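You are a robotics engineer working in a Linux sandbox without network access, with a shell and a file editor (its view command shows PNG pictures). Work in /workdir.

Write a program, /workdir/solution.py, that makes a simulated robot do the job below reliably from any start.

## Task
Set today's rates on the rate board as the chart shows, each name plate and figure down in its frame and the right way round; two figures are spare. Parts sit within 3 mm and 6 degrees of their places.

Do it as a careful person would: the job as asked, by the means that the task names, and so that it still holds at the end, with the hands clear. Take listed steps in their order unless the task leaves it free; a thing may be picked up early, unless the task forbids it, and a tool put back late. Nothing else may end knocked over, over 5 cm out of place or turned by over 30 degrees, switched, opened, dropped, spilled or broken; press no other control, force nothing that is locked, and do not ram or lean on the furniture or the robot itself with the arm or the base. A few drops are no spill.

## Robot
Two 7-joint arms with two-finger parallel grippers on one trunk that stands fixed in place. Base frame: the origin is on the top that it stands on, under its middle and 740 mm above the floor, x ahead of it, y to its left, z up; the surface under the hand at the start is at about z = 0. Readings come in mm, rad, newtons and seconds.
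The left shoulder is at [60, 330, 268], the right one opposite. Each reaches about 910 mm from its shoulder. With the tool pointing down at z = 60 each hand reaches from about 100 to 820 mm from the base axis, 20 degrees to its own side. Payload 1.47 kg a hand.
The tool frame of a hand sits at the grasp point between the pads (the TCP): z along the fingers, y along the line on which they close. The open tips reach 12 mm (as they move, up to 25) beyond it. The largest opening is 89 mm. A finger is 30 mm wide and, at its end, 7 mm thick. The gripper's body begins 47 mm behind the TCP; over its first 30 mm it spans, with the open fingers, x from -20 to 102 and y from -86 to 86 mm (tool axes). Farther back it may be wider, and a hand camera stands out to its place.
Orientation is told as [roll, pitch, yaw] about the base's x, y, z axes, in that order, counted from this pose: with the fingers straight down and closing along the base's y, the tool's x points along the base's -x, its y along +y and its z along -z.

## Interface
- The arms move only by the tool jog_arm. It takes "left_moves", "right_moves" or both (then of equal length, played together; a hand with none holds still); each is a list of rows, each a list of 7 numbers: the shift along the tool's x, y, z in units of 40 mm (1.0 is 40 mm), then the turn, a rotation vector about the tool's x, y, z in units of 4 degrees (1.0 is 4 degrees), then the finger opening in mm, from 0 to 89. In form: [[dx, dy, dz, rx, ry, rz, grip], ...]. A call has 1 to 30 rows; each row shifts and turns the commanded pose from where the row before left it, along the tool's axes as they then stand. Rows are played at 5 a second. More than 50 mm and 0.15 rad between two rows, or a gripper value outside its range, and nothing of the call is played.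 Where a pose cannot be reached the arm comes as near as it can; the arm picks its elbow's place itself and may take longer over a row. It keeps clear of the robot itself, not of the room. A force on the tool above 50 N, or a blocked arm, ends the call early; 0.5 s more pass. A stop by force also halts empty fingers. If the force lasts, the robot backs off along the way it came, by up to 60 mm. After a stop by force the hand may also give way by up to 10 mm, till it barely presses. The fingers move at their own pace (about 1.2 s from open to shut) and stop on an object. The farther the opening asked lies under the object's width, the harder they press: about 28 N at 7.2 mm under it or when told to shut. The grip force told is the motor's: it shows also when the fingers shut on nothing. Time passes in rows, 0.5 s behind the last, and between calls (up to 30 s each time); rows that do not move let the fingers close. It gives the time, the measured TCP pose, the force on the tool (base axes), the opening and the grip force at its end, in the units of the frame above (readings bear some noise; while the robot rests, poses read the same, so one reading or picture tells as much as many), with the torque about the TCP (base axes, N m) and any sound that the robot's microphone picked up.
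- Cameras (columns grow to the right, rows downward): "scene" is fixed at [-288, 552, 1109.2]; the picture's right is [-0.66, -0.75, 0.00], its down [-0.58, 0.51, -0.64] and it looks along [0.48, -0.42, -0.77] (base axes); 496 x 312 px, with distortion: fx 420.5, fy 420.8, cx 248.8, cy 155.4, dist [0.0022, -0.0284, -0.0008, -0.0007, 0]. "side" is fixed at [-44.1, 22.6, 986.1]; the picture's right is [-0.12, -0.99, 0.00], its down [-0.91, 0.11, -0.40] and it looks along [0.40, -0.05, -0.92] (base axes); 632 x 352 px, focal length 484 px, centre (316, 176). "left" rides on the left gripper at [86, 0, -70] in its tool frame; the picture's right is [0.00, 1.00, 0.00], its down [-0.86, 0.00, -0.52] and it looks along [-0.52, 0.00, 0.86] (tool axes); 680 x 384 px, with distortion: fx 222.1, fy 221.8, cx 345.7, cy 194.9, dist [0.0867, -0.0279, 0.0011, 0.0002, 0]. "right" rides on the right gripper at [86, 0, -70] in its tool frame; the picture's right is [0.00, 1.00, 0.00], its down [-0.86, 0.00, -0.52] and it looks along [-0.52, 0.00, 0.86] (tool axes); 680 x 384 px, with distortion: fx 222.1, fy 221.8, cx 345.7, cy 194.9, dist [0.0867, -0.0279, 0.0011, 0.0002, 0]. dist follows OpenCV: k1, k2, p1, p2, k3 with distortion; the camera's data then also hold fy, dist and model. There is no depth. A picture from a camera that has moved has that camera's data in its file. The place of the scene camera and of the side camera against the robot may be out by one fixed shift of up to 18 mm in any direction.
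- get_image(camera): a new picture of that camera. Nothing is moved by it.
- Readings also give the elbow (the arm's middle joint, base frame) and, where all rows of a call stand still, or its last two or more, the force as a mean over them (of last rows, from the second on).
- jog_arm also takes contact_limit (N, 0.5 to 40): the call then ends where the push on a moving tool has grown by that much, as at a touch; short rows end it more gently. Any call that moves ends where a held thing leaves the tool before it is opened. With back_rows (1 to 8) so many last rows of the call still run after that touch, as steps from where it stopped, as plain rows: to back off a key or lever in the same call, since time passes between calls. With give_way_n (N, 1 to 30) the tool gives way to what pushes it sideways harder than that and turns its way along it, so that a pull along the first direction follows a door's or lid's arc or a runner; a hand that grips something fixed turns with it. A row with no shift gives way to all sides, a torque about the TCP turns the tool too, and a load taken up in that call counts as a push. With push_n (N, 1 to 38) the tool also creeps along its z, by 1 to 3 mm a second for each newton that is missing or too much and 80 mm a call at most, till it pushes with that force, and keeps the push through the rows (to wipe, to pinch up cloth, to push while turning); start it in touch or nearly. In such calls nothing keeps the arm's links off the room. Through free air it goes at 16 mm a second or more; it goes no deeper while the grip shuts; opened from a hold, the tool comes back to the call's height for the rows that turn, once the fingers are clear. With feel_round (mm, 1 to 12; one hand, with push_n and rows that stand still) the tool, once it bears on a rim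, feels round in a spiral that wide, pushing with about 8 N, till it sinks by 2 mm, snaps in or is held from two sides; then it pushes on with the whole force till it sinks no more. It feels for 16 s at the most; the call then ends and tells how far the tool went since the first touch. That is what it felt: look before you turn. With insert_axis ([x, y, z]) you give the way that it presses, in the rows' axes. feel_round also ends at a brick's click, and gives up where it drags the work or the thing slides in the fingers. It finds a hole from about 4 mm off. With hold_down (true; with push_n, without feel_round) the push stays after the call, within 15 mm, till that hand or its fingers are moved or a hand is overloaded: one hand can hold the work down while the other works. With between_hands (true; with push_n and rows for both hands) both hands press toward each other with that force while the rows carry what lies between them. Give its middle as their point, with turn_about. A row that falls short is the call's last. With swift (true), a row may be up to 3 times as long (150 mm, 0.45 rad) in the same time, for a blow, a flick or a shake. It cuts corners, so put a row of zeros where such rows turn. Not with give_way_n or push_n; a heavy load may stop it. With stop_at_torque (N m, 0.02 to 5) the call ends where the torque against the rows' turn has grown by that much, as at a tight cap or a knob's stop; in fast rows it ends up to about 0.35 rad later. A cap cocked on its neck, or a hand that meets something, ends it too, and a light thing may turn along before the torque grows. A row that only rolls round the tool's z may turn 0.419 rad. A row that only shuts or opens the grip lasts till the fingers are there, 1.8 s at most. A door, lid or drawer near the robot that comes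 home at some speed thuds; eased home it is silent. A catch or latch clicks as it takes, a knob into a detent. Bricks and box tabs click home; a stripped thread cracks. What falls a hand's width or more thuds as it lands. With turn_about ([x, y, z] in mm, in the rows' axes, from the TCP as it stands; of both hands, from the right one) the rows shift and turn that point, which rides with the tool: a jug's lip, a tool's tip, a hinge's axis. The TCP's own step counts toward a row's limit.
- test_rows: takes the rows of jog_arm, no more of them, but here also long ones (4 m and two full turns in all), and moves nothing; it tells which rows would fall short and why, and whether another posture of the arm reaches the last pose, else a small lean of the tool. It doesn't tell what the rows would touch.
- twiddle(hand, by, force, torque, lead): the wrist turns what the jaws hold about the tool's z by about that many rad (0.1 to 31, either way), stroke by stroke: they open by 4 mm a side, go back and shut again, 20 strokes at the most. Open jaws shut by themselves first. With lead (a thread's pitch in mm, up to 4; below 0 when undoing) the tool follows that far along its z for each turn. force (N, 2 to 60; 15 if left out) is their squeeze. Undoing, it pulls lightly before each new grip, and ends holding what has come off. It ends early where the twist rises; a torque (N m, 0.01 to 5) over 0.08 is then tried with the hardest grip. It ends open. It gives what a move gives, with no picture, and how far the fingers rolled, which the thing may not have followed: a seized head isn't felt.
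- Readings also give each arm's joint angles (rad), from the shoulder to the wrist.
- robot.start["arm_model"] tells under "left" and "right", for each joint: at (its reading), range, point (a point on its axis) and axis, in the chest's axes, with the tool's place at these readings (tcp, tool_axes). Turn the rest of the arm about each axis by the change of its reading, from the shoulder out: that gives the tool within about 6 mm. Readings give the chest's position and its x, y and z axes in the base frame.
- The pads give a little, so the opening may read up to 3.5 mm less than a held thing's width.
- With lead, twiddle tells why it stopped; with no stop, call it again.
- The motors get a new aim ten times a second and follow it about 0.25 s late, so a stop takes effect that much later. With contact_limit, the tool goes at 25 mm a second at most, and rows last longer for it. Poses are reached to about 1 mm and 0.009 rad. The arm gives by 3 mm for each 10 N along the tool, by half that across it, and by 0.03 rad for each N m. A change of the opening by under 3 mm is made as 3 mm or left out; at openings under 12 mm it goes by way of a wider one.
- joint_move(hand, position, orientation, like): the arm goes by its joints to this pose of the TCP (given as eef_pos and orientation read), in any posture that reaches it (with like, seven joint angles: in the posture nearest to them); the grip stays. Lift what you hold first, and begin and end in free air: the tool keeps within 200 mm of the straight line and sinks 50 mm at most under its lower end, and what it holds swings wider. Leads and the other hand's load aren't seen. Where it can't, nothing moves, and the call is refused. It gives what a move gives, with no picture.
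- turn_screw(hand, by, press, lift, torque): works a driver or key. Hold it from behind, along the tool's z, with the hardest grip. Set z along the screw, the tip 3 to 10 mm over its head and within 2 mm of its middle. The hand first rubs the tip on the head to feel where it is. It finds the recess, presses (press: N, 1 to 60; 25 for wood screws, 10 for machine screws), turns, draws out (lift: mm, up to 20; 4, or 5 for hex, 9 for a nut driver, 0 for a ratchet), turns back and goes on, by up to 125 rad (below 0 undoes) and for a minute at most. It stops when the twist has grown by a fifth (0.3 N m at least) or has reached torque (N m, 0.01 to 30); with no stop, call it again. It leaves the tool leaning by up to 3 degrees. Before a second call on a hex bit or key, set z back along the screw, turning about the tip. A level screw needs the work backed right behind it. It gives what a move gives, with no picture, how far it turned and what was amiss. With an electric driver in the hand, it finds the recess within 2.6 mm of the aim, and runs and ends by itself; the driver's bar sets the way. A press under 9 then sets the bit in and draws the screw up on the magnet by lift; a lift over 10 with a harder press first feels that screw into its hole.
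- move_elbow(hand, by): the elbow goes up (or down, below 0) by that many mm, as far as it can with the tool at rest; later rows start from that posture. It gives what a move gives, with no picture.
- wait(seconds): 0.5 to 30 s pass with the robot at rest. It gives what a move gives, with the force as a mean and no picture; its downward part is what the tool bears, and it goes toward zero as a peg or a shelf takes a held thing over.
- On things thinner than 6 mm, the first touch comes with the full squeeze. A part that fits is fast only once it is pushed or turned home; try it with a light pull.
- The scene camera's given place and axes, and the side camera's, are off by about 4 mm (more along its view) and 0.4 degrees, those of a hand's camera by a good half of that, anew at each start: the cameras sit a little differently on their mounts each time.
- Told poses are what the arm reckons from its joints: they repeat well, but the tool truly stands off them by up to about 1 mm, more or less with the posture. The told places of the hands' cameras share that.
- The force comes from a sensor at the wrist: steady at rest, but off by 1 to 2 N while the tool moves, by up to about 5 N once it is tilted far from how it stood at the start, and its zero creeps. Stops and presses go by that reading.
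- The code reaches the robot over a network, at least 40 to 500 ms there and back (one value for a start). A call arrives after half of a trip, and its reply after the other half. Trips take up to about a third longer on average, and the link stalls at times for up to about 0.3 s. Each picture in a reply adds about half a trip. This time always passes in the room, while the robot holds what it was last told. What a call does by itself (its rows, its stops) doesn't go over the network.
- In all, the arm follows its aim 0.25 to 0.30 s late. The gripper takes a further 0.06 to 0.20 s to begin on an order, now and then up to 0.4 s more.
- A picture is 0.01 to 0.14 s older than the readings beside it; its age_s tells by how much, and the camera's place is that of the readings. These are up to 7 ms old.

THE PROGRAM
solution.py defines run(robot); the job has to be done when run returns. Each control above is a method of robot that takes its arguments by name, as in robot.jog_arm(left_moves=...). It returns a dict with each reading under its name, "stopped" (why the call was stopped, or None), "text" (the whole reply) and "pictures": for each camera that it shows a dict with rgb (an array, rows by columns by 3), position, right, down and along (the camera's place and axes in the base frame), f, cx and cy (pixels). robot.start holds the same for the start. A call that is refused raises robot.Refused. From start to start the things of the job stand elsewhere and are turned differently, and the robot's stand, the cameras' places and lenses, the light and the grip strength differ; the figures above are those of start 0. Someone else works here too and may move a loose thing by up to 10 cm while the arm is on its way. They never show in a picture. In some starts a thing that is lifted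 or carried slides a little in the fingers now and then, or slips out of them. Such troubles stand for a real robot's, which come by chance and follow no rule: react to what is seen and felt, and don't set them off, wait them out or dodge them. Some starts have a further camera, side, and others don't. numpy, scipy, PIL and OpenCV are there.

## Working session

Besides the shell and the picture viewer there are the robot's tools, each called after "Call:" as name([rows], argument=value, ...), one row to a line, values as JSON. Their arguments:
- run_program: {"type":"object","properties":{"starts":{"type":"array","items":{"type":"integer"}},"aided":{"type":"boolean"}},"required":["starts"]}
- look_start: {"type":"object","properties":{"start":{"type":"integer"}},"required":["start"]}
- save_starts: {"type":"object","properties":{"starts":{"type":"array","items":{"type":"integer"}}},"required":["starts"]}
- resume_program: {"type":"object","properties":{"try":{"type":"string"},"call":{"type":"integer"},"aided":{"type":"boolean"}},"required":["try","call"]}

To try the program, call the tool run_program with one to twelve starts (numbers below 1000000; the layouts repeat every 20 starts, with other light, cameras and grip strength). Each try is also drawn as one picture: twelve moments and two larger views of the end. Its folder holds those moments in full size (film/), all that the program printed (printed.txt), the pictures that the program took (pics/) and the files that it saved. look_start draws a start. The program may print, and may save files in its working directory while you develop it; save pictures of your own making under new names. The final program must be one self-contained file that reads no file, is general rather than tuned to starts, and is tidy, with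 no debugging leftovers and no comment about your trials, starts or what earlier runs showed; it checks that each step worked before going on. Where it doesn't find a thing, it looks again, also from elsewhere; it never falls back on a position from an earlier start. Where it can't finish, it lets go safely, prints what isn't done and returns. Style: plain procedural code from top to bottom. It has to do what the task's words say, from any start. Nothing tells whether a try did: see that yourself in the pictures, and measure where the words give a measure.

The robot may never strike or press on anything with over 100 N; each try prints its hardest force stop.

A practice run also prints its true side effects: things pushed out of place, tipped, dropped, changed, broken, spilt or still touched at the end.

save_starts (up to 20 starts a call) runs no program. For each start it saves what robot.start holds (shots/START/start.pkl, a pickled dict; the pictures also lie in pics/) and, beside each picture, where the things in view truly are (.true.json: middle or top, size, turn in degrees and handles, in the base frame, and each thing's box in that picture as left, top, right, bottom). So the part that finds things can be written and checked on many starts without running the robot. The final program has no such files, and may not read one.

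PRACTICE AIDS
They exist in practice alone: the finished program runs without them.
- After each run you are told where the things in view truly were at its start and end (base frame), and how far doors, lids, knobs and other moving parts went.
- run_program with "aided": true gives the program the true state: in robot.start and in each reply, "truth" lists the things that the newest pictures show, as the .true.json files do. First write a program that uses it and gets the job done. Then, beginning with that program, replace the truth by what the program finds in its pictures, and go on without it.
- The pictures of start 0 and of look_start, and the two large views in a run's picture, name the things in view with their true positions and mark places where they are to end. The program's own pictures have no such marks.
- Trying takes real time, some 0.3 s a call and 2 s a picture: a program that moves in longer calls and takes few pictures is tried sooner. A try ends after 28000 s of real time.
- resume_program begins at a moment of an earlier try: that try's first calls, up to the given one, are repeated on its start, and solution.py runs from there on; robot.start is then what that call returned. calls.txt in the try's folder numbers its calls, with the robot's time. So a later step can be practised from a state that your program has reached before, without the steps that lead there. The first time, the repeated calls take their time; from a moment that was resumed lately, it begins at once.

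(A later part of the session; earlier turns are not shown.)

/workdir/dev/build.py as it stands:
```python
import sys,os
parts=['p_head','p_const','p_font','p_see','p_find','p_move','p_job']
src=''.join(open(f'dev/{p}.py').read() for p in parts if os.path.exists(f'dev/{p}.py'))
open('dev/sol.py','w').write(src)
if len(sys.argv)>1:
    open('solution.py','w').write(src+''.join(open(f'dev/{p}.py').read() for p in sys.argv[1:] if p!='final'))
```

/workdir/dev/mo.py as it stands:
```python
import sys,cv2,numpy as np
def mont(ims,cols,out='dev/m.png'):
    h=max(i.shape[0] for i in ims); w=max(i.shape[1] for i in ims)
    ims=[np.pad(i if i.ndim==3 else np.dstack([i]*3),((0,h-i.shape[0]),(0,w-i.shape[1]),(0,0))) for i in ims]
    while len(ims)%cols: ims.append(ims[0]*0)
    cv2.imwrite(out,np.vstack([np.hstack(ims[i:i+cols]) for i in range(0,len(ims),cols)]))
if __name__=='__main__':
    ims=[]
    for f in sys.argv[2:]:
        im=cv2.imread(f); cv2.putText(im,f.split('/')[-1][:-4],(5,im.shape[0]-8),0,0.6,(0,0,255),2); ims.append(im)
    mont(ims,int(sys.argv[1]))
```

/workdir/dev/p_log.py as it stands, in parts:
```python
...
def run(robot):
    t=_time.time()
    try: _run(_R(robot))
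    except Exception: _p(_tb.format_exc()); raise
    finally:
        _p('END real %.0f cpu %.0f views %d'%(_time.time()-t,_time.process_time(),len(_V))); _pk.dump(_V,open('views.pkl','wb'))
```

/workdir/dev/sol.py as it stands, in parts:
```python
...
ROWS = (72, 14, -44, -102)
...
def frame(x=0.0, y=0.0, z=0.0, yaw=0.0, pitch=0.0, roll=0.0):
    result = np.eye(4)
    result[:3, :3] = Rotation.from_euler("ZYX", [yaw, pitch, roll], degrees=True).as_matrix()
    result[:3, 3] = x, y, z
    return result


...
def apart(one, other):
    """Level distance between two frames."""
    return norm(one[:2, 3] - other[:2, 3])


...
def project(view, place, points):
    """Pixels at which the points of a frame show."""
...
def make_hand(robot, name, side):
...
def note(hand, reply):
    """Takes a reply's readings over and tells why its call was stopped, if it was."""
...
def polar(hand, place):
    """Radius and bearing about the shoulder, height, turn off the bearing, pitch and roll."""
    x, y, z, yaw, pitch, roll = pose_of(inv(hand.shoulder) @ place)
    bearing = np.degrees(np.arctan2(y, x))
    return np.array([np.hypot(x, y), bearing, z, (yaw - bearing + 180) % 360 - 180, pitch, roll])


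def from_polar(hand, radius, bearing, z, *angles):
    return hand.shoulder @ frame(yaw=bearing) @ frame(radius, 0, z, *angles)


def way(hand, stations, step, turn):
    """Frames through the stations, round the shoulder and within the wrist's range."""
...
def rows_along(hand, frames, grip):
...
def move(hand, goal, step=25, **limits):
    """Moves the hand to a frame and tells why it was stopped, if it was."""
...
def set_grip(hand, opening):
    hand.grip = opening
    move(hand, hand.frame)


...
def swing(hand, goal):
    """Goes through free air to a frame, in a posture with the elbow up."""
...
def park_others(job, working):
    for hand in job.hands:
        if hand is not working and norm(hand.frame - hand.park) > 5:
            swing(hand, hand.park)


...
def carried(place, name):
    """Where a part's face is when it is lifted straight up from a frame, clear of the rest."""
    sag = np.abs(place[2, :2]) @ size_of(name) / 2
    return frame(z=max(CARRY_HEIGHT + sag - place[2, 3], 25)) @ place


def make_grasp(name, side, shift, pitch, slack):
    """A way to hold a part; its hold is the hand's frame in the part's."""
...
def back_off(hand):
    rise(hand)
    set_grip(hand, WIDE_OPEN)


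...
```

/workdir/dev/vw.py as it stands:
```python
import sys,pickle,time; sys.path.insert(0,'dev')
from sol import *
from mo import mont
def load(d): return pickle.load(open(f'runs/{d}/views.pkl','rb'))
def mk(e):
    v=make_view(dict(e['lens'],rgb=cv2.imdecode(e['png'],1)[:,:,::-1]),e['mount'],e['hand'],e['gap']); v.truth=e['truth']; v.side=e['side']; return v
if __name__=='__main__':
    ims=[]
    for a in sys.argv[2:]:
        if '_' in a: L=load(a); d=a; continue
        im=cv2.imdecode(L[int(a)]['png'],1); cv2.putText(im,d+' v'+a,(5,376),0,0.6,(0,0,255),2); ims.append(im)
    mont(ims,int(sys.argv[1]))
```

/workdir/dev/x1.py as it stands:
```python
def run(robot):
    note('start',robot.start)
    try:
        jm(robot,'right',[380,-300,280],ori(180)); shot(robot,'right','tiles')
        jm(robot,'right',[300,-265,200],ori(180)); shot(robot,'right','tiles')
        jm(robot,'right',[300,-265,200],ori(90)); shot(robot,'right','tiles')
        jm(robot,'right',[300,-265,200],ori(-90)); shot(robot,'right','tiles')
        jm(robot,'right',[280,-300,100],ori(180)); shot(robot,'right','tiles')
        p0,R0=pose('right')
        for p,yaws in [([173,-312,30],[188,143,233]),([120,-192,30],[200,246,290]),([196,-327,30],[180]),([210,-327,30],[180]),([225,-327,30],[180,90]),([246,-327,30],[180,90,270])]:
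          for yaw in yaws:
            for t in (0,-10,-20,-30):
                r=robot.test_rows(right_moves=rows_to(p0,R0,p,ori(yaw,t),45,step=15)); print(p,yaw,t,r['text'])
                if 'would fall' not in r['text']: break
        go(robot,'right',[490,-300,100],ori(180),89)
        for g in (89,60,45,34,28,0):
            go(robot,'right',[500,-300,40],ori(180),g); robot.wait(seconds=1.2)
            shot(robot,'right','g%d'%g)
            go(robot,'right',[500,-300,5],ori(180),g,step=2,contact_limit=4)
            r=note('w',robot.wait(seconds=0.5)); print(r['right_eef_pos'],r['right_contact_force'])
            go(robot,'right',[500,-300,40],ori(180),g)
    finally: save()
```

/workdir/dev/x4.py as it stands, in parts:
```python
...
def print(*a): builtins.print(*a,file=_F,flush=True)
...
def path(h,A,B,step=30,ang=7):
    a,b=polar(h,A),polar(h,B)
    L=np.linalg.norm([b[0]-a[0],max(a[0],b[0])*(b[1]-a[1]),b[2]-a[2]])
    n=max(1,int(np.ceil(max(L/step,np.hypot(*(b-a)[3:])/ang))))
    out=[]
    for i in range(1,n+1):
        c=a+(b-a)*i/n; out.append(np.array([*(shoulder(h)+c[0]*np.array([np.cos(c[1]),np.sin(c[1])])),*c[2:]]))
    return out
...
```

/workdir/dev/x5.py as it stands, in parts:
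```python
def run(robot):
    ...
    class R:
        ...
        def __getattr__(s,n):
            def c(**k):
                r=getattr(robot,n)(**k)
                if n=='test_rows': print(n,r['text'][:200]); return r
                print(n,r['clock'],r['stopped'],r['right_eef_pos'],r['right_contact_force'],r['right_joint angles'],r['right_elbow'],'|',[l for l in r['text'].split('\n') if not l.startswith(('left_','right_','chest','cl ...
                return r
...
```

View /workdir/dev/m.png

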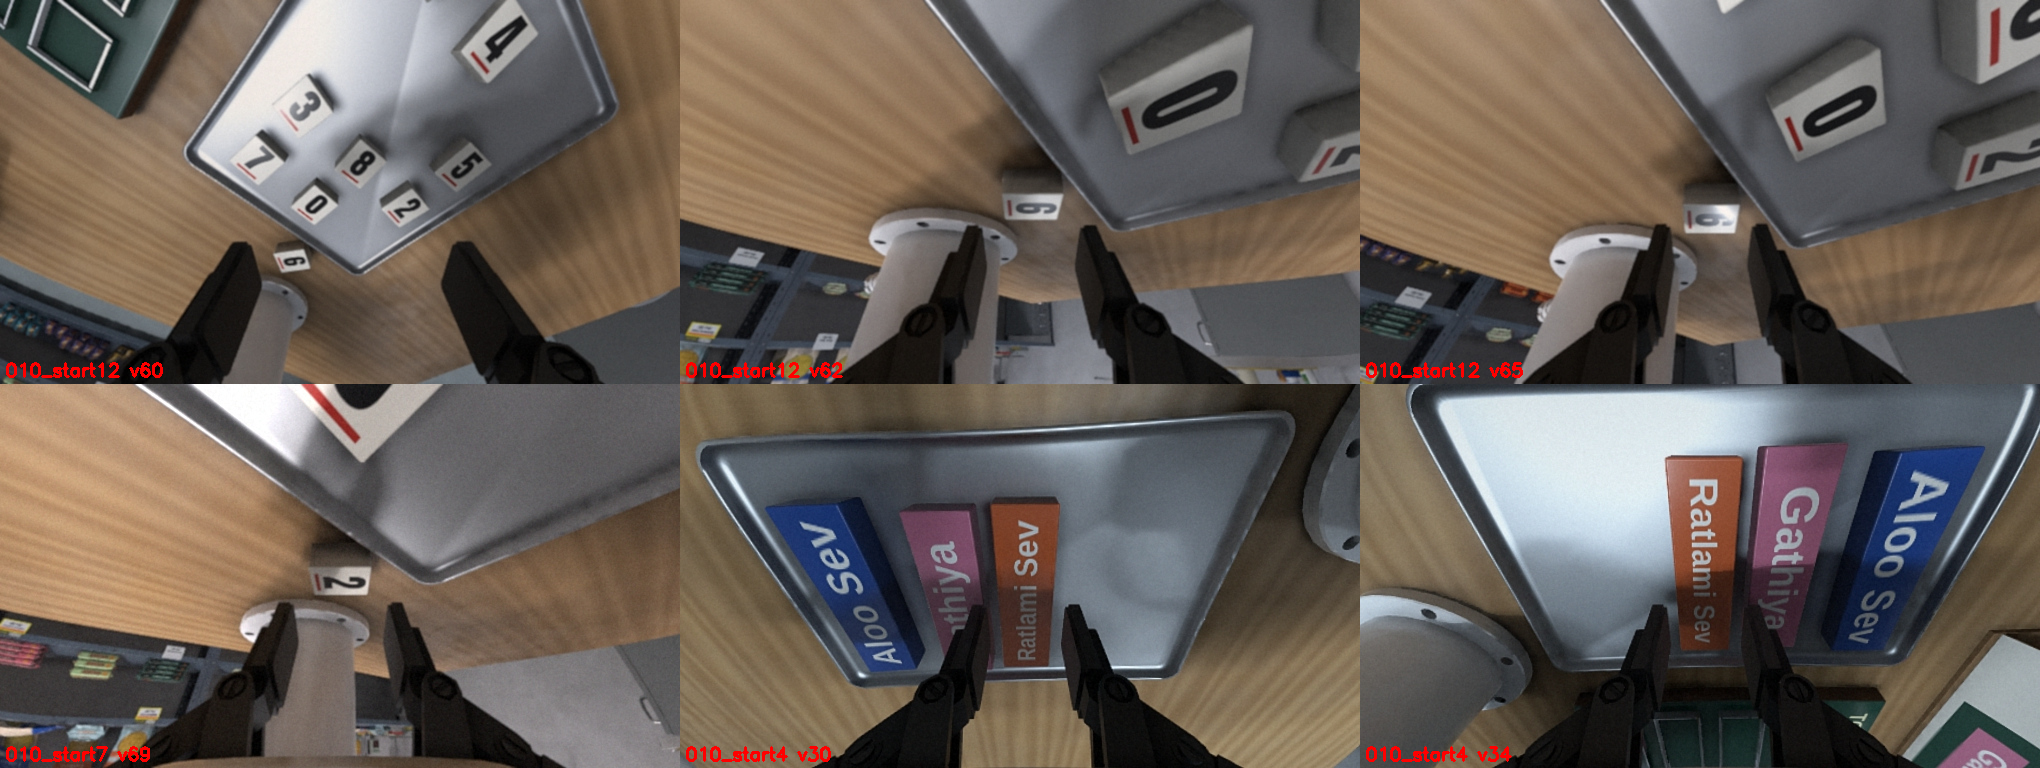

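```bash
cd /workdir && awk '/examine right 6/{f=1} f' runs/010_start12/out.txt | head -9 | cut -c1-200
cat > dev/x6.py <<'E'

def run(robot):
    hand=make_hand(robot,'right',-1); left=make_hand(robot,'left',1)
    swing(left,left.park)
    swing(hand,frame(290,-264,130,40))
    part=frame(171,-298,18,-125)
    def t(hand,stations,grip):
        r=robot.test_rows(**rows_along(hand, way(hand, stations, 120, 40), grip))['text']
        return 'ok' if 'fall short' not in r else r[r.find('(')+1:][:75].replace("the arm would meet the robot's ",'').replace('\n',' ')
    for actual,rows in ((89,89),(89,40),(40,40)):
        set_grip(hand,actual)
        for side,shift,pitch in ((180,0,25),(180,-7,25),(180,-14,25),(180,-7,30),(180,-14,30),(180,-14,35),(90,0,25),(90,-7,25)):
            g=make_grasp('6',side,shift,pitch,6)
            print(actual,rows,side,shift,pitch,t(hand,[hand.frame,carried(part,'6')@g.hold],rows),'|',t(hand,[hand.frame,carried(part,'6')@g.hold,part@g.hold],rows),'|',t(hand,[hand.frame,part@g.hold@frame(z=50),part@g.hold],rows))
    for park in (frame(380,-400,330),frame(200,-700,330,-70)):
        swing(left,left.park)
        swing(hand,park)
        swing(left,frame(230,-130,130,55)); set_grip(left,40)
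        for side,shift,pitch in ((180,0,0),(180,0,15),(180,0,25),(180,-7,25),(180,-14,25),(270,0,25),(270,7,25)):
            g=make_grasp('6',side,shift,pitch,6)
            print('left',side,shift,pitch,t(left,[left.frame,carried(part,'6')@g.hold,part@g.hold],40))
E
python3 dev/build.py x6
```

```text
 321.0 #197 examine right 6 ['v60', 'v61'] last v61 172.2 -296.8 19.3 -123.9 0.0 0.0 TRUE 171 -298 18 -125.0 t0
 321.0 #198   short right hand would fall short: row 4, 5, 6 (row 4: the arm would meet the robot's body; short by 9.0 m
 321.0 #199   short right hand would fall short: row 2, 3, 4 (row 2: the arm would meet the robot's body; short by 6.0 m
 321.0 #200   short right hand would fall short: row 2, 3, 4 (row 2: the arm would meet the robot's body; short by 6.0 m
 321.0 #201   short right hand would fall short: row 4, 5, 6 (row 4: the arm would meet the robot's body; short by 6.0 m
 321.0 #202   short right hand would fall short: row 4, 5, 6 (row 4: the arm would meet the robot's body; short by 6.0 m
 321.0 #203   short right hand would fall short: row 4, 5, 6 (row 4: the arm would meet the robot's body; short by 9.0 m
 321.0 #204 choose_grasp ([180, 0, 25, 14], 19.0)
 339.1 #214 take False v62 171.7 -297.4 18.3 -125.0 0.0 0.0 gap 88.9 held 1.0 -0.0 -25.8 180.0 25.0 0.0 seen None  TRUE 171 -298 18 -125.0 t0
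```

Call:
run_program(starts=[12], aided=true)

```text
start 12: the program ran to its end; ended at 56 s after 99 calls; force stops 0; side effects: none; picture: runs/011_start12/film.png
truly, at the start (base frame, mm): rate board middle [333.0, 30.0, 11.0], turned -90.0 degrees; roasted gram plate middle [299.0, 324.0, 13.0], turned -90.0 degrees; ratlami sev plate middle [241.0, 334.0, 13.0], turned -94.0 degrees; aloo sev plate middle [415.0, 320.0, 13.0], turned -91.0 degrees; gathiya plate middle [357.0, 327.0, 13.0], turned -93.0 degrees; figure one tile middle [362.0, -265.0, 13.0], turned -88.0 degrees; figure six tile middle [171.0, -298.0, 9.0], turned -125.0 degrees; figure two tile middle [420.0, -203.0, 13.0], turned -85.0 degrees; figure seven tile middle [246.0, -203.0, 13.0], turned -95.0 degrees; figure two tile middle [304.0, -327.0, 13.0], turned -94.0 degrees; figure four tile middle [420.0, -265.0, 13.0], turned -83.0 degrees; figure three tile middle [304.0, -203.0, 13.0], turned -99.0 degrees; figure five tile middle [362.0, -327.0, 13.0], turned -84.0 degrees; rate chart middle [628.0, 30.0, 132.0], turned -90.0 degrees; figure eight tile middle [304.0, -265.0, 13.0], turned -85.0 degrees; figure tray middle [333.0, -265.0, 7.0], turned -90.0 degrees
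truly, at the end (base frame, mm): rate board middle [333.0, 30.0, 11.0], turned -90.0 degrees; roasted gram plate middle [299.0, 324.0, 13.0], turned -90.0 degrees; ratlami sev plate middle [241.0, 334.0, 13.0], turned -94.0 degrees; aloo sev plate middle [415.0, 320.0, 13.0], turned -91.0 degrees; gathiya plate middle [357.0, 327.0, 13.0], turned -93.0 degrees; figure one tile middle [362.0, -265.0, 13.0], turned -88.0 degrees; figure six tile middle [171.0, -298.0, 9.0], turned -125.0 degrees; figure two tile middle [420.0, -203.0, 13.0], turned -85.0 degrees; figure seven tile middle [246.0, -203.0, 13.0], turned -95.0 degrees; figure two tile middle [304.0, -327.0, 13.0], turned -94.0 degrees; figure four tile middle [420.0, -265.0, 13.0], turned -83.0 degrees; figure three tile middle [304.0, -203.0, 13.0], turned -99.0 degrees; figure five tile middle [362.0, -327.0, 13.0], turned -84.0 degrees; figure zero tile middle [246.0, -265.0, 13.0], turned -91.0 degrees; figure eight tile middle [304.0, -265.0, 13.0], turned -85.0 degrees; figure tray middle [333.0, -265.0, 7.0], turned -90.0 degrees
 body; short by 28.0 mm and 0.0 rad; n
89 89 90 -7 25 row 2: body; short by 13.0 mm and 0.14 rad;  | row 2: body; short by 13.0 mm and 0.14 rad;  | row 3: body; short by 44.0 mm and 0.0 rad; n
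89 40 180 0 25 ok | ok | ok
89 40 180 -7 25 ok | row 3: body; short by 49.0 mm and 0.017 rad; | ok
89 40 180 -14 25 row 2: body; short by 11.0 mm and 0.035 rad; | row 2: body; short by 11.0 mm and 0.035 rad; | row 3: body; short by 23.0 mm and 0.0 rad; n
89 40 180 -7 30 ok | row 3: body; short by 44.0 mm and 0.0 rad; a | ok
89 40 180 -14 30 row 2: body; short by 8.0 mm and 0.035 rad;  | row 2: body; short by 8.0 mm and 0.035 rad;  | row 3: body; short by 16.0 mm and 0.0 rad; n
89 40 180 -14 35 row 2: body; short by 7.0 mm and 0.035 rad;  | row 2: body; short by 7.0 mm and 0.035 rad;  | row 2: body; short by 11.0 mm and 0.0 rad; n
89 40 90 0 25 row 2: body; short by 9.0 mm and 0.087 rad;  | row 2: body; short by 9.0 mm and 0.087 rad;  | row 3: body; short by 28.0 mm and 0.0 rad; n
89 40 90 -7 25 row 2: body; short by 13.0 mm and 0.14 rad;  | row 2: body; short by 13.0 mm and 0.14 rad;  | row 3: body; short by 44.0 mm and 0.0 rad; n
40 40 180 0 25 ok | ok | ok
40 40 180 -7 25 ok | ok | ok
40 40 180 -14 25 row 2: body; short by 6.0 mm and 0.017 rad;  | row 2: body; short by 6.0 mm and 0.017 rad;  | ok
40 40 180 -7 30 ok | ok | ok
40 40 180 -14 30 row 2: body; short by 6.0 mm and 0.017 rad;  | row 2: body; short by 6.0 mm and 0.017 rad;  | ok
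40 40 180 -14 35 row 2: body; short by 4.0 mm and 0.017 rad;  | row 2: body; short by 4.0 mm and 0.017 rad;  | ok
40 40 90 0 25 ok | ok | ok
40 40 90 -7 25 ok | row 3: body; short by 36.0 mm and 0.017 rad; | ok
left 180 0 0 row 2: the arm would meet the other arm; short by 15.0 mm and 0.0 rad; no c
left 180 0 15 ok
left 180 0 25 ok
left 180 -7 25 ok
left 180 -14 25 row 2: body; short by 8.0 mm and 0.017 rad; 
left 270 0 25 row 5: the arm would meet the other arm; short by 19.0 mm and 0.489 rad; no
left 270 7 25 row 5: the arm would meet the other arm; short by 22.0 mm and 0.559 rad; no
left 180 0 0 row 2: the arm would meet the other arm; short by 84.0 mm and 0.0 rad; no c
left 180 0 15 row 2: the arm would meet the other arm; short by 26.0 mm and 0.035 rad; no
left 180 0 25 ok
left 180 -7 25 ok
left 180 -14 25 row 2: body; short by 8.0 mm and 0.017 rad; 
left 270 0 25 row 4: the arm would meet the other arm; short by 24.0 mm and 0.628 rad; no
left 270 7 25 row 4: the arm would meet the other arm; short by 24.0 mm and 0.628 rad; no
```

```bash
cd /workdir && cat > dev/x7.py <<'E'

import pickle
def run(robot):
    R=make_hand(robot,'right',-1); L=make_hand(robot,'left',1)
    job=SimpleNamespace(hands=[L,R]); V=[]
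    rng=np.random.default_rng(int(abs(robot.start['right_eef_pos'][1])*10))
    def shot(hand,place,keep=None):
        park_others(job,hand); swing(hand,place)
        r=robot.get_image(camera=hand.name); p=r['pictures'][hand.name]
        if keep is not None: V.append(dict(lens={k:x for k,x in p.items() if k!='rgb'},png=cv2.imencode('.png',p['rgb'][:,:,::-1])[1],mount=np.eye(4),hand=hand.frame,gap=hand.gap,side=hand.name,truth=r['truth'],about=keep))
        return r['truth']
    def F(t): return frame(*np.add(t['centre'],(0,0,9)),t['yaw'])
    def get(T,n): return [t for t in T if t['name']==n][0]
    B=get(shot(L,frame(300,60,250,180)),'rate board'); board=frame(*B['centre'][:2],16,B['yaw']); by=B['centre'][1]
    def drag(hand,t,pitch,d,view):
        r,b=polar(hand,F(t))[:2]
        tip=from_polar(hand,r,b,F(t)[2,3],0,pitch,0)@frame(-13*(pitch>0),0,25)
        hand.grip=0; move(hand,frame(z=25)@tip); 
        s=move(hand,frame(z=-6)@tip,3,contact_limit=3); z=hand.frame[2,3]-tip[2,3]
        move(hand,frame(*d)@hand.frame,5,push_n=4); back_off(hand)
        T=shot(hand,view); u=min([x for x in T if x['name']==t['name']],key=lambda x:norm(np.subtract(x['centre'],t['centre'])))
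        print('drag',t['name'][:12],pitch,d,'z%.1f'%z,t['centre'],t['yaw'],'->',u['centre'],u['yaw'],u['tilt'],[x['centre'] for x in T if 'tray' in x['name']][:1])
    view=frame(300,by+280,200,-90); T=shot(L,view); drag(L,get(T,'aloo sev plate'),0,(15,0),view)
    view=frame(300,by-200,260,90); T=shot(R,view)
    t=min([t for t in T if 'tile' in t['name']],key=lambda t:t['centre'][0]); drag(R,t,25,(-5,40),view)
    out=[]
    for k in range(30):
        T=shot(R,view); tiles=[t for t in T if 'tile' in t['name']]
        ok=[t for t in tiles if t['tilt']<3 and apart(F(t),R.shoulder)>215 and abs(t['yaw']+90)<50 and t['centre'][0]<430 and t['centre'][1]<by and all(u is t or norm(np.subtract(u['centre'],t['centre']))>50 for u in tiles)]
        if not ok: break
        far=[t for t in ok if t['centre'][2]!=13]
        t=(far or ok)[rng.integers(len(far or ok))]; g=make_grasp('1',180,0,0,14); R.grip=48
        move(R,carried(F(t),'1')@g.hold); move(R,F(t)@g.hold,8,contact_limit=5); set_grip(R,25)
        move(R,carried(F(t),'1')@g.hold,15)
        goal=board@frame(rng.choice([56,110]),rng.choice(ROWS),18) if t['centre'][1]<by-170 else frame(B['centre'][0]+rng.uniform(-40,87),by-340,22,-90)
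        fr=way(R,[R.frame,carried(goal,'1')@g.hold],25,7); rows=rows_along(R,fr,25)
        i=rng.integers(0,max(1,len(fr)-3))
        for row in rows['right_moves'][i:]: row[6]=40
        note(R,robot.jog_arm(**rows)); R.grip=40; back_off(R)
        T2=shot(R,view); new=[u for u in T2 if u['name']==t['name'] and not any(norm(np.subtract(u['centre'],o['centre']))<4 for o in tiles if o is not t)]
        if not new: out.append('?'); continue
        u=new[0]; out.append('%d/%d'%(u['centre'][2],u['tilt']))
        if u['tilt']>20:
            r,b=polar(R,F(u))[:2]
            for turn in range(-150,151,60): shot(R,from_polar(R,max(r,240),b,130,turn)@frame(20),u)
    print(' '.join(out)); pickle.dump(V,open('views.pkl','wb'))
E
python3 dev/build.py x7
```

```text
(no output)
```

Call:
run_program(starts=[12,0,13,1], aided=true)

```text
start 12: the program ran to its end; ended at 405 s after 242 calls; force stops 0; side effects: none; picture: runs/012_start12/film.png
truly, at the start (base frame, mm): rate board middle [333.0, 30.0, 11.0], turned -90.0 degrees; roasted gram plate middle [299.0, 324.0, 13.0], turned -90.0 degrees; ratlami sev plate middle [241.0, 334.0, 13.0], turned -94.0 degrees; aloo sev plate middle [415.0, 320.0, 13.0], turned -91.0 degrees; gathiya plate middle [357.0, 327.0, 13.0], turned -93.0 degrees; figure one tile middle [362.0, -265.0, 13.0], turned -88.0 degrees; figure six tile middle [171.0, -298.0, 9.0], turned -125.0 degrees; figure two tile middle [420.0, -203.0, 13.0], turned -85.0 degrees; figure seven tile middle [246.0, -203.0, 13.0], turned -95.0 degrees; figure two tile middle [304.0, -327.0, 13.0], turned -94.0 degrees; figure four tile middle [420.0, -265.0, 13.0], turned -83.0 degrees; figure three tile middle [304.0,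 -203.0, 13.0], turned -99.0 degrees; figure five tile middle [362.0, -327.0, 13.0], turned -84.0 degrees; rate chart middle [628.0, 30.0, 132.0], turned -90.0 degrees; figure eight tile middle [304.0, -265.0, 13.0], turned -85.0 degrees; figure tray middle [333.0, -265.0, 7.0], turned -90.0 degrees
truly, at the end (base frame, mm): rate board middle [333.0, 30.0, 11.0], turned -90.0 degrees; roasted gram plate middle [299.0, 324.0, 13.0], turned -90.0 degrees; ratlami sev plate middle [241.0, 334.0, 13.0], turned -94.0 degrees; aloo sev plate middle [425.0, 321.0, 13.0], turned -92.0 degrees; gathiya plate middle [357.0, 327.0, 13.0], turned -93.0 degrees; figure one tile middle [271.0, -119.0, 24.0], turned -46.0 degrees; figure six tile middle [166.0, -261.0, 9.0], turned -124.0 degrees; figure two tile middle [363.0, -134.0, 15.0], turned -26.0 degrees; figure seven tile middle [347.0, -74.0, 28.0], turned 88.0 degrees; figure two tile middle [240.0, -139.0, 16.0], turned 8.0 degrees; figure four tile middle [385.0, -185.0, 19.0], turned -87.0 degrees; figure three tile middle [310.0, -127.0, 15.0], turned 51.0 degrees; figure five tile middle [417.0, -176.0, 23.0], turned -77.0 degrees; figure eight tile middle [297.0, -146.0, 25.0], turned -90.0 degrees; figure zero tile middle [246.0, -265.0, 13.0], turned -91.0 degrees; figure tray middle [333.0, -265.0, 7.0], turned -90.0 degrees
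drag aloo sev pla 0 (15, 0) z-0.8 [415.0, 320.0, 13.0] -91.0 -> [425.0, 321.0, 13.0] -92.0 0 [[328.0, 326.0, 7.0]]
drag figure six t 25 (-5, 40) z-0.1 [171.0, -298.0, 9.0] -125.0 -> [166.0, -261.0, 9.0] -124.0 0 [[333.0, -265.0, 7.0]]
16/152 13/0 15/90 13/0 25/30 25/63 15/90 13/0 28/166 19/90 23/90

start 0: the program ran to its end; ended at 257 s after 150 calls; force stops 0; side effects: none; picture: runs/012_start0/film.png
truly, at the start (base frame, mm): rate board middle [333.0, 30.0, 11.0], turned -90.0 degrees; roasted gram plate middle [304.0, 302.0, 13.0], turned -88.0 degrees; ratlami sev plate middle [246.0, 309.0, 13.0], turned -92.0 degrees; aloo sev plate middle [420.0, 303.0, 13.0], turned -89.0 degrees; gathiya plate middle [362.0, 307.0, 13.0], turned -91.0 degrees; figure one tile middle [362.0, -265.0, 13.0], turned -88.0 degrees; figure six tile middle [246.0, -327.0, 13.0], turned -83.0 degrees; figure two tile middle [420.0, -203.0, 13.0], turned -85.0 degrees; figure seven tile middle [173.0, -312.0, 9.0], turned -172.0 degrees; figure two tile middle [304.0, -327.0, 13.0], turned -94.0 degrees; figure four tile middle [420.0, -265.0, 13.0], turned -83.0 degrees; figure three tile middle [304.0, -203.0, 13.0], turned -99.0 degrees; figure five tile middle [362.0, -327.0, 13.0], turned -84.0 degrees; rate chart middle [628.0, 30.0, 132.0], turned -90.0 degrees; figure eight tile middle [304.0, -265.0, 13.0], turned -85.0 degrees; figure tray middle [333.0, -265.0, 7.0], turned -90.0 degrees
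truly, at the end (base frame, mm): rate board middle [333.0, 30.0, 11.0], turned -90.0 degrees; roasted gram plate middle [304.0, 302.0, 13.0], turned -88.0 degrees; ratlami sev plate middle [246.0, 309.0, 13.0], turned -92.0 degrees; aloo sev plate middle [435.0, 303.0, 13.0], turned -89.0 degrees; gathiya plate middle [362.0, 307.0, 13.0], turned -91.0 degrees; figure one tile middle [342.0, -180.0, 13.0], turned 99.0 degrees; figure six tile middle [246.0, -327.0, 13.0], turned -83.0 degrees; figure two tile middle [415.0, -228.0, 13.0], turned 61.0 degrees; figure seven tile middle [169.0, -276.0, 9.0], turned -172.0 degrees; figure two tile middle [352.0, -211.0, 13.0], turned -88.0 degrees; figure four tile middle [420.0, -265.0, 13.0], turned -83.0 degrees; figure three tile middle [304.0, -203.0, 13.0], turned -99.0 degrees; figure five tile middle [273.0, -147.0, 17.0], turned 90.0 degrees; figure eight tile middle [354.0, -128.0, 17.0], turned 82.0 degrees; figure zero tile middle [246.0, -265.0, 13.0], turned -91.0 degrees; figure tray middle [333.0, -265.0, 7.0], turned -90.0 degrees
drag aloo sev pla 0 (15, 0) z-0.8 [420.0, 303.0, 13.0] -89.0 -> [435.0, 303.0, 13.0] -89.0 0 [[333.0, 305.0, 7.0]]
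drag figure seven 25 (-5, 40) z0.1 [173.0, -312.0, 9.0] -172.0 -> [169.0, -276.0, 9.0] -172.0 0 [[333.0, -265.0, 7.0]]
31/0 13/0 17/130 17/129 9/0 13/180 13/180

start 13: the program ran to its end; ended at 399 s after 229 calls; force stops 0; side effects: none; picture: runs/012_start13/film.png
truly, at the start (base frame, mm): rate board middle [333.0, 80.0, 11.0], turned -90.0 degrees; roasted gram plate middle [304.0, 352.0, 13.0], turned -88.0 degrees; ratlami sev plate middle [246.0, 359.0, 13.0], turned -92.0 degrees; aloo sev plate middle [420.0, 353.0, 13.0], turned -89.0 degrees; gathiya plate middle [362.0, 357.0, 13.0], turned -91.0 degrees; figure one tile middle [362.0, -215.0, 13.0], turned -88.0 degrees; figure six tile middle [246.0, -277.0, 13.0], turned -83.0 degrees; figure two tile middle [420.0, -153.0, 13.0], turned -85.0 degrees; figure seven tile middle [168.0, -244.0, 9.0], turned 79.0 degrees; figure two tile middle [304.0, -277.0, 13.0], turned -94.0 degrees; figure four tile middle [420.0, -215.0, 13.0], turned -83.0 degrees; figure three tile middle [304.0, -153.0, 13.0], turned -99.0 degrees; figure five tile middle [362.0, -277.0, 13.0], turned -84.0 degrees; rate chart middle [628.0, 80.0, 132.0], turned -90.0 degrees; figure eight tile middle [304.0, -215.0, 13.0], turned -85.0 degrees; figure tray middle [333.0, -215.0, 7.0], turned -90.0 degrees
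truly, at the end (base frame, mm): rate board middle [333.0, 80.0, 11.0], turned -90.0 degrees; roasted gram plate middle [304.0, 352.0, 13.0], turned -88.0 degrees; ratlami sev plate middle [246.0, 359.0, 13.0], turned -92.0 degrees; aloo sev plate middle [435.0, 353.0, 13.0], turned -90.0 degrees; gathiya plate middle [362.0, 357.0, 13.0], turned -91.0 degrees; figure one tile middle [362.0, -216.0, 13.0], turned -88.0 degrees; figure six tile middle [246.0, -277.0, 13.0], turned -83.0 degrees; figure two tile middle [377.0, -156.0, 19.0], turned -99.0 degrees; figure seven tile middle [163.0, -208.0, 9.0], turned 79.0 degrees; figure two tile middle [304.0, -305.0, 13.0], turned 86.0 degrees; figure four tile middle [414.0, -180.0, 13.0], turned -83.0 degrees; figure three tile middle [347.0, -149.0, 19.0], turned -99.0 degrees; figure five tile middle [348.0, -184.0, 19.0], turned 81.0 degrees; figure eight tile middle [308.0, -89.0, 15.0], turned 175.0 degrees; figure zero tile middle [289.0, -157.0, 13.0], turned 13.0 degrees; figure tray middle [333.0, -215.0, 7.0], turned -90.0 degrees
drag aloo sev pla 0 (15, 0) z-0.7 [420.0, 353.0, 13.0] -89.0 -> [435.0, 353.0, 13.0] -90.0 0 [[333.0, 355.0, 7.0]]
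drag figure seven 25 (-5, 40) z0.5 [168.0, -244.0, 9.0] 79.0 -> [163.0, -208.0, 9.0] 79.0 0 [[333.0, -215.0, 7.0]]
13/0 19/90 13/180 13/0 13/0 15/90 13/0 13/0 19/90 19/90 13/0 13/180

start 1: the program ran to its end; ended at 316 s after 207 calls; force stops 0; side effects: none; picture: runs/012_start1/film.png
truly, at the start (base frame, mm): rate board middle [333.0, 80.0, 11.0], turned -90.0 degrees; roasted gram plate middle [304.0, 352.0, 13.0], turned -88.0 degrees; ratlami sev plate middle [246.0, 359.0, 13.0], turned -92.0 degrees; aloo sev plate middle [420.0, 353.0, 13.0], turned -89.0 degrees; gathiya plate middle [362.0, 357.0, 13.0], turned -91.0 degrees; figure one tile middle [362.0, -215.0, 13.0], turned -88.0 degrees; figure six tile middle [177.0, -295.0, 9.0], turned 12.0 degrees; figure two tile middle [420.0, -153.0, 13.0], turned -85.0 degrees; figure seven tile middle [246.0, -153.0, 13.0], turned -95.0 degrees; figure two tile middle [285.0, -271.0, 13.0], turned 43.0 degrees; figure four tile middle [420.0, -215.0, 13.0], turned -83.0 degrees; figure three tile middle [304.0, -153.0, 13.0], turned -99.0 degrees; figure five tile middle [362.0, -277.0, 13.0], turned -84.0 degrees; rate chart middle [628.0, 80.0, 132.0], turned -90.0 degrees; figure eight tile middle [304.0, -215.0, 13.0], turned -85.0 degrees; figure tray middle [333.0, -215.0, 7.0], turned -90.0 degrees
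truly, at the end (base frame, mm): rate board middle [333.0, 80.0, 11.0], turned -90.0 degrees; roasted gram plate middle [304.0, 352.0, 13.0], turned -88.0 degrees; ratlami sev plate middle [247.0, 359.0, 13.0], turned -92.0 degrees; aloo sev plate middle [448.0, 379.0, 13.0], turned -90.0 degrees; gathiya plate middle [363.0, 357.0, 13.0], turned -91.0 degrees; figure one tile middle [252.0, -88.0, 9.0], turned 89.0 degrees; figure six tile middle [172.0, -262.0, 9.0], turned 12.0 degrees; figure two tile middle [415.0, -89.0, 15.0], turned 106.0 degrees; figure seven tile middle [247.0, -170.0, 13.0], turned 67.0 degrees; figure two tile middle [285.0, -271.0, 13.0], turned 43.0 degrees; figure four tile middle [384.0, -44.0, 37.0], turned -180.0 degrees; figure three tile middle [347.0, -82.0, 9.0], turned 85.0 degrees; figure five tile middle [340.0, -162.0, 13.0], turned -75.0 degrees; figure zero tile middle [361.0, -128.0, 21.0], turned -107.0 degrees; figure eight tile middle [327.0, -124.0, 13.0], turned -93.0 degrees; figure tray middle [333.0, -215.0, 7.0], turned -90.0 degrees
drag aloo sev pla 0 (15, 0) z-0.1 [420.0, 353.0, 13.0] -89.0 -> [448.0, 379.0, 13.0] -90.0 0 [[333.0, 355.0, 7.0]]
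drag figure six t 25 (-5, 40) z0.3 [177.0, -295.0, 9.0] 12.0 -> [172.0, -262.0, 9.0] 12.0 0 [[333.0, -215.0, 7.0]]
15/29 9/0 13/0 21/90 9/180 13/0 13/180 15/90 37/83 13/0
```

```bash
cd /workdir && cat > dev/tb.py <<'E'
import sys; sys.path.insert(0,'dev')
from vw import *
cv2.setNumThreads(1)
def cases(ds=('012_start12','012_start0','012_start13','012_start1')):
    for d in ds:
        L=load(d)
        for i in range(0,len(L),6): yield d[4:]+'_%d'%(i//6),L[i]['about'],[mk(e) for e in L[i:i+6]]
if __name__=='__main__':
    rows=[]
    for n,u,V in cases():
        ims=[]
        for v in V[::2]:
            c=project(v,frame(),np.array([u['centre']]))[0]
            im=cv2.resize(cv2.getRectSubPix(np.uint8(v.rgb[:,:,::-1]),(80,80),tuple(map(float,c))),(160,160),interpolation=cv2.INTER_CUBIC); ims.append(im)
        im=np.hstack(ims); cv2.putText(im,'%s %d/%d'%(n,u['centre'][2],u['tilt']),(3,14),0,0.5,(0,0,255),1); rows.append(im)
    print(u)
    mont(rows,4)
E
python3 dev/tb.py
```

```text
{'name': 'figure four tile', 'centre': [384.0, -44.0, 37.0], 'size': [30.0, 34.0, 18.0], 'yaw': -180.0, 'tilt': 83, 'foot_top_z': [18.0, 56.0]}
```

View /workdir/dev/m.png

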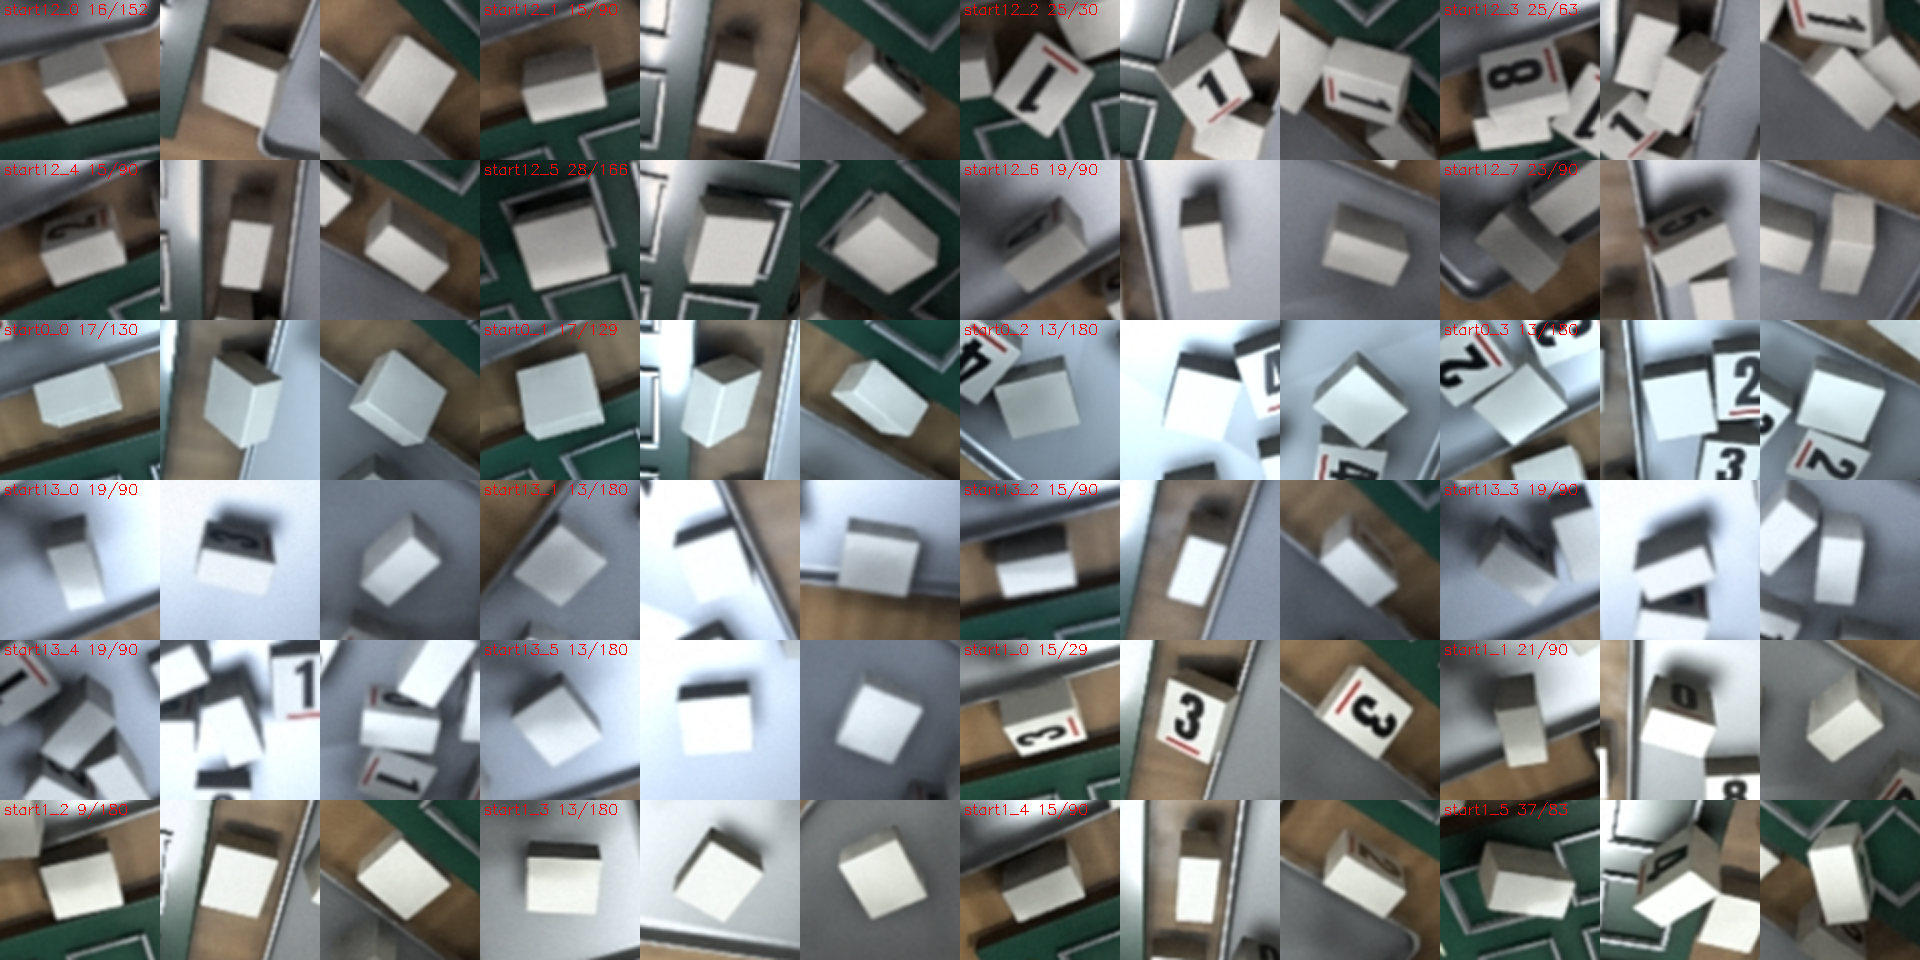

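```bash
cd /workdir && ls runs/006_start7; grep -n -i -B3 -A3 'left the tool' runs/006_start*/out.txt runs/004_start0/out.txt runs/005*/out.txt 2>/dev/null | cut -c1-260 | head -40
```

```text
calls.txt
film
film.png
log.pkl
out.txt
pics
printed.txt
solution.py
runs/006_start10/out.txt-25-left [301.0, 353.0, 37.0, -87.0, 0.0] err [-0.1, -0.1, -0.5] [0.1, -0.2, 0.1] [0.2, -0.4, -0.3, 3.0, -0.3, 0.4, -1.4] 33.8 27.6 0.4 70.5 
runs/006_start10/out.txt-26-left [301.0, 353.0, 80.0, -87.0, 0.0] err [0.1, 0.4, -0.8] [0.1, -0.2, 0.1] [0.2, -0.6, -0.3, 3.0, -0.3, 0.7, -1.4] 33.8 27.2 -0.2 71.7 
runs/006_start10/out.txt-27-[{'name': 'roasted gram plate', 'centre': [301.0, 353.0, 56.0], 'size': [120.0, 34.0, 18.0], 'yaw': -87.0, 'tilt': 0, 'foot_top_z': [47.0, 65.0]}]
runs/006_start10/out.txt:28:left [405.0, 147.5, 80.0, -90.0, 0.0] err [-5.1, 36.4, -0.8] [0.4, 0.1, 0.5] [0.5, -0.1, -0.1, 2.6, -0.0, 0.6, -1.1] 24.5 0.0 0.2 74.2 stopped in row 10 (left hand): the held thing left the tool; the commanded pose is now the measur
runs/006_start10/out.txt-29-[{'name': 'roasted gram plate', 'centre': [385.0, 240.0, 27.0], 'size': [120.0, 34.0, 18.0], 'yaw': -87.0, 'tilt': 9, 'foot_top_z': [9.0, 45.0]}]
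runs/006_start10/out.txt-30-LOST
runs/006_start10/out.txt-31-left [399.7, 183.8, 80.0, -89.6, 0.0] err [0.2, -0.2, -0.9] [0.3, 0.0, -0.0] [0.5, -0.1, -0.1, 2.6, -0.0, 0.6, -1.1] 41.8 0.1 0.1 75.5 
--
runs/006_start10/out.txt-40-left [243.0, 359.0, 37.0, -91.0, 0.0] err [-0.1, 0.2, -0.1] [-0.1, 0.0, -0.0] [0.5, -1.1, -1.2, 3.1, -1.2, 1.1, -1.0] 33.8 22.9 0.5 87.8 
runs/006_start10/out.txt-41-left [243.0, 359.0, 80.0, -91.0, 0.0] err [-0.5, -0.4, 0.1] [-0.1, 0.0, -0.0] [0.5, -1.3, -1.0, 3.1, -1.0, 1.3, -1.1] 33.8 23.1 0.1 88.9 
runs/006_start10/out.txt-42-[{'name': 'ratlami sev plate', 'centre': [243.0, 359.0, 56.0], 'size': [120.0, 34.0, 18.0], 'yaw': -91.0, 'tilt': 0, 'foot_top_z': [47.0, 65.0]}]
runs/006_start10/out.txt:43:left [347.0, 147.5, 80.0, -90.0, 0.0] err [-30.2, 128.8, -0.2] [0.3, 0.4, -0.3] [1.2, -0.8, -1.1, 2.9, -0.9, 1.0, -0.7] 24.8 0.0 0.3 90.7 stopped in row 7 (left hand): the held thing left the tool; the commanded pose is now the meas
runs/006_start10/out.txt-44-[{'name': 'ratlami sev plate', 'centre': [293.0, 314.0, 18.0], 'size': [120.0, 34.0, 18.0], 'yaw': -92.0, 'tilt': 5, 'foot_top_z': [4.0, 32.0]}]
runs/006_start10/out.txt-45-LOST
runs/006_start10/out.txt-46-left [317.3, 276.5, 80.0, -90.5, 0.0] err [-0.5, -0.1, -0.4] [0.2, 0.3, 0.2] [1.2, -0.8, -1.1, 2.9, -0.9, 1.0, -0.7] 42.1 0.0 0.1 92.0 
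--
runs/006_start10/out.txt-55-left [417.0, 356.0, 37.0, -88.0, 0.0] err [-0.1, 0.1, -0.7] [-0.1, 0.1, 0.0] [0.1, 0.0, -0.2, 2.7, 0.0, 0.4, -1.6] 33.8 23.9 0.5 104.6 
runs/006_start10/out.txt-56-left [417.0, 356.0, 80.0, -88.0, 0.0] err [-0.7, 0.1, -0.7] [-0.1, 0.2, 0.0] [0.1, -0.1, -0.2, 2.6, -0.0, 0.6, -1.6] 33.8 23.7 -0.4 105.8 
runs/006_start10/out.txt-57-[{'name': 'aloo sev plate', 'centre': [416.0, 356.0, 56.0], 'size': [120.0, 34.0, 18.0], 'yaw': -88.0, 'tilt': 0, 'foot_top_z': [47.0, 65.0]}]
runs/006_start10/out.txt:58:left [289.0, 147.5, 80.0, -90.0, 0.0] err [8.8, 6.7, -1.1] [0.1, -0.1, 0.1] [0.5, -0.3, 0.2, 2.8, 0.1, 0.6, -1.0] 24.5 0.1 0.0 108.4 stopped in row 11 (left hand): the held thing left the tool; the commanded pose is now the measured
runs/006_start10/out.txt-59-[{'name': 'aloo sev plate', 'centre': [338.0, 209.0, 31.0], 'size': [120.0, 34.0, 18.0], 'yaw': -82.0, 'tilt': 0, 'foot_top_z': [22.0, 40.0]}]
runs/006_start10/out.txt-60-LOST
runs/006_start10/out.txt-61-left [297.9, 154.0, 80.0, -89.9, 0.0] err [-0.4, 0.1, -1.2] [0.0, 0.0, -0.1] [0.5, -0.3, 0.2, 2.8, 0.1, 0.6, -1.0] 41.8 0.2 0.3 109.7 
--
runs/006_start7/out.txt-71-left [358.0, 387.0, 65.0, -88.0, 0.0] err [-0.4, -0.1, -0.2] [0.2, 0.2, 0.1] [0.1, -0.2, -0.3, 2.8, -0.2, 0.6, -1.6] 48.4 0.1 0.0 143.9 
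runs/006_start7/out.txt-72-left [358.0, 387.0, 37.0, -88.0, 0.0] err [-0.1, -0.2, -0.7] [0.1, 0.2, 0.2] [0.2, -0.1, -0.4, 2.8, -0.1, 0.4, -1.6] 48.4 0.1 0.2 146.0 
runs/006_start7/out.txt-73-left [358.0, 387.0, 37.0, -88.0, 0.0] err [-0.2, -0.2, -0.8] [0.1, 0.2, 0.2] [0.2, -0.1, -0.4, 2.8, -0.1, 0.4, -1.6] 34.0 23.9 0.3 147.5 
runs/006_start7/out.txt:74:left [358.0, 387.0, 80.0, -88.0, 0.0] err [-0.4, -0.2, -0.3] [0.1, 0.1, 0.2] [0.1, -0.3, -0.3, 2.8, -0.2, 0.6, -1.6] 24.4 0.1 0.0 148.8 stopped in row 3 (left hand): the held thing left the tool; the commanded pose is now the measure
runs/006_start7/out.txt-75-[{'name': 'gathiya plate', 'centre': [359.0, 388.0, 13.0], 'size': [120.0, 34.0, 18.0], 'yaw': -85.0, 'tilt': 0, 'foot_top_z': [4.0, 22.0]}]
runs/006_start7/out.txt-76-left [231.0, 147.5, 80.0, -90.0, 0.0] err [-0.1, -0.7, -1.2] [0.5, 0.0, 0.2] [0.6, -0.5, 0.2, 3.0, 0.2, 0.7, -0.9] 24.4 0.1 0.1 152.3 
runs/006_start7/out.txt-77-[{'name': 'gathiya plate', 'centre': [359.0, 388.0, 13.0], 'size': [120.0, 34.0, 18.0], 'yaw': -85.0, 'tilt': 0, 'foot_top_z': [4.0, 22.0]}]
```

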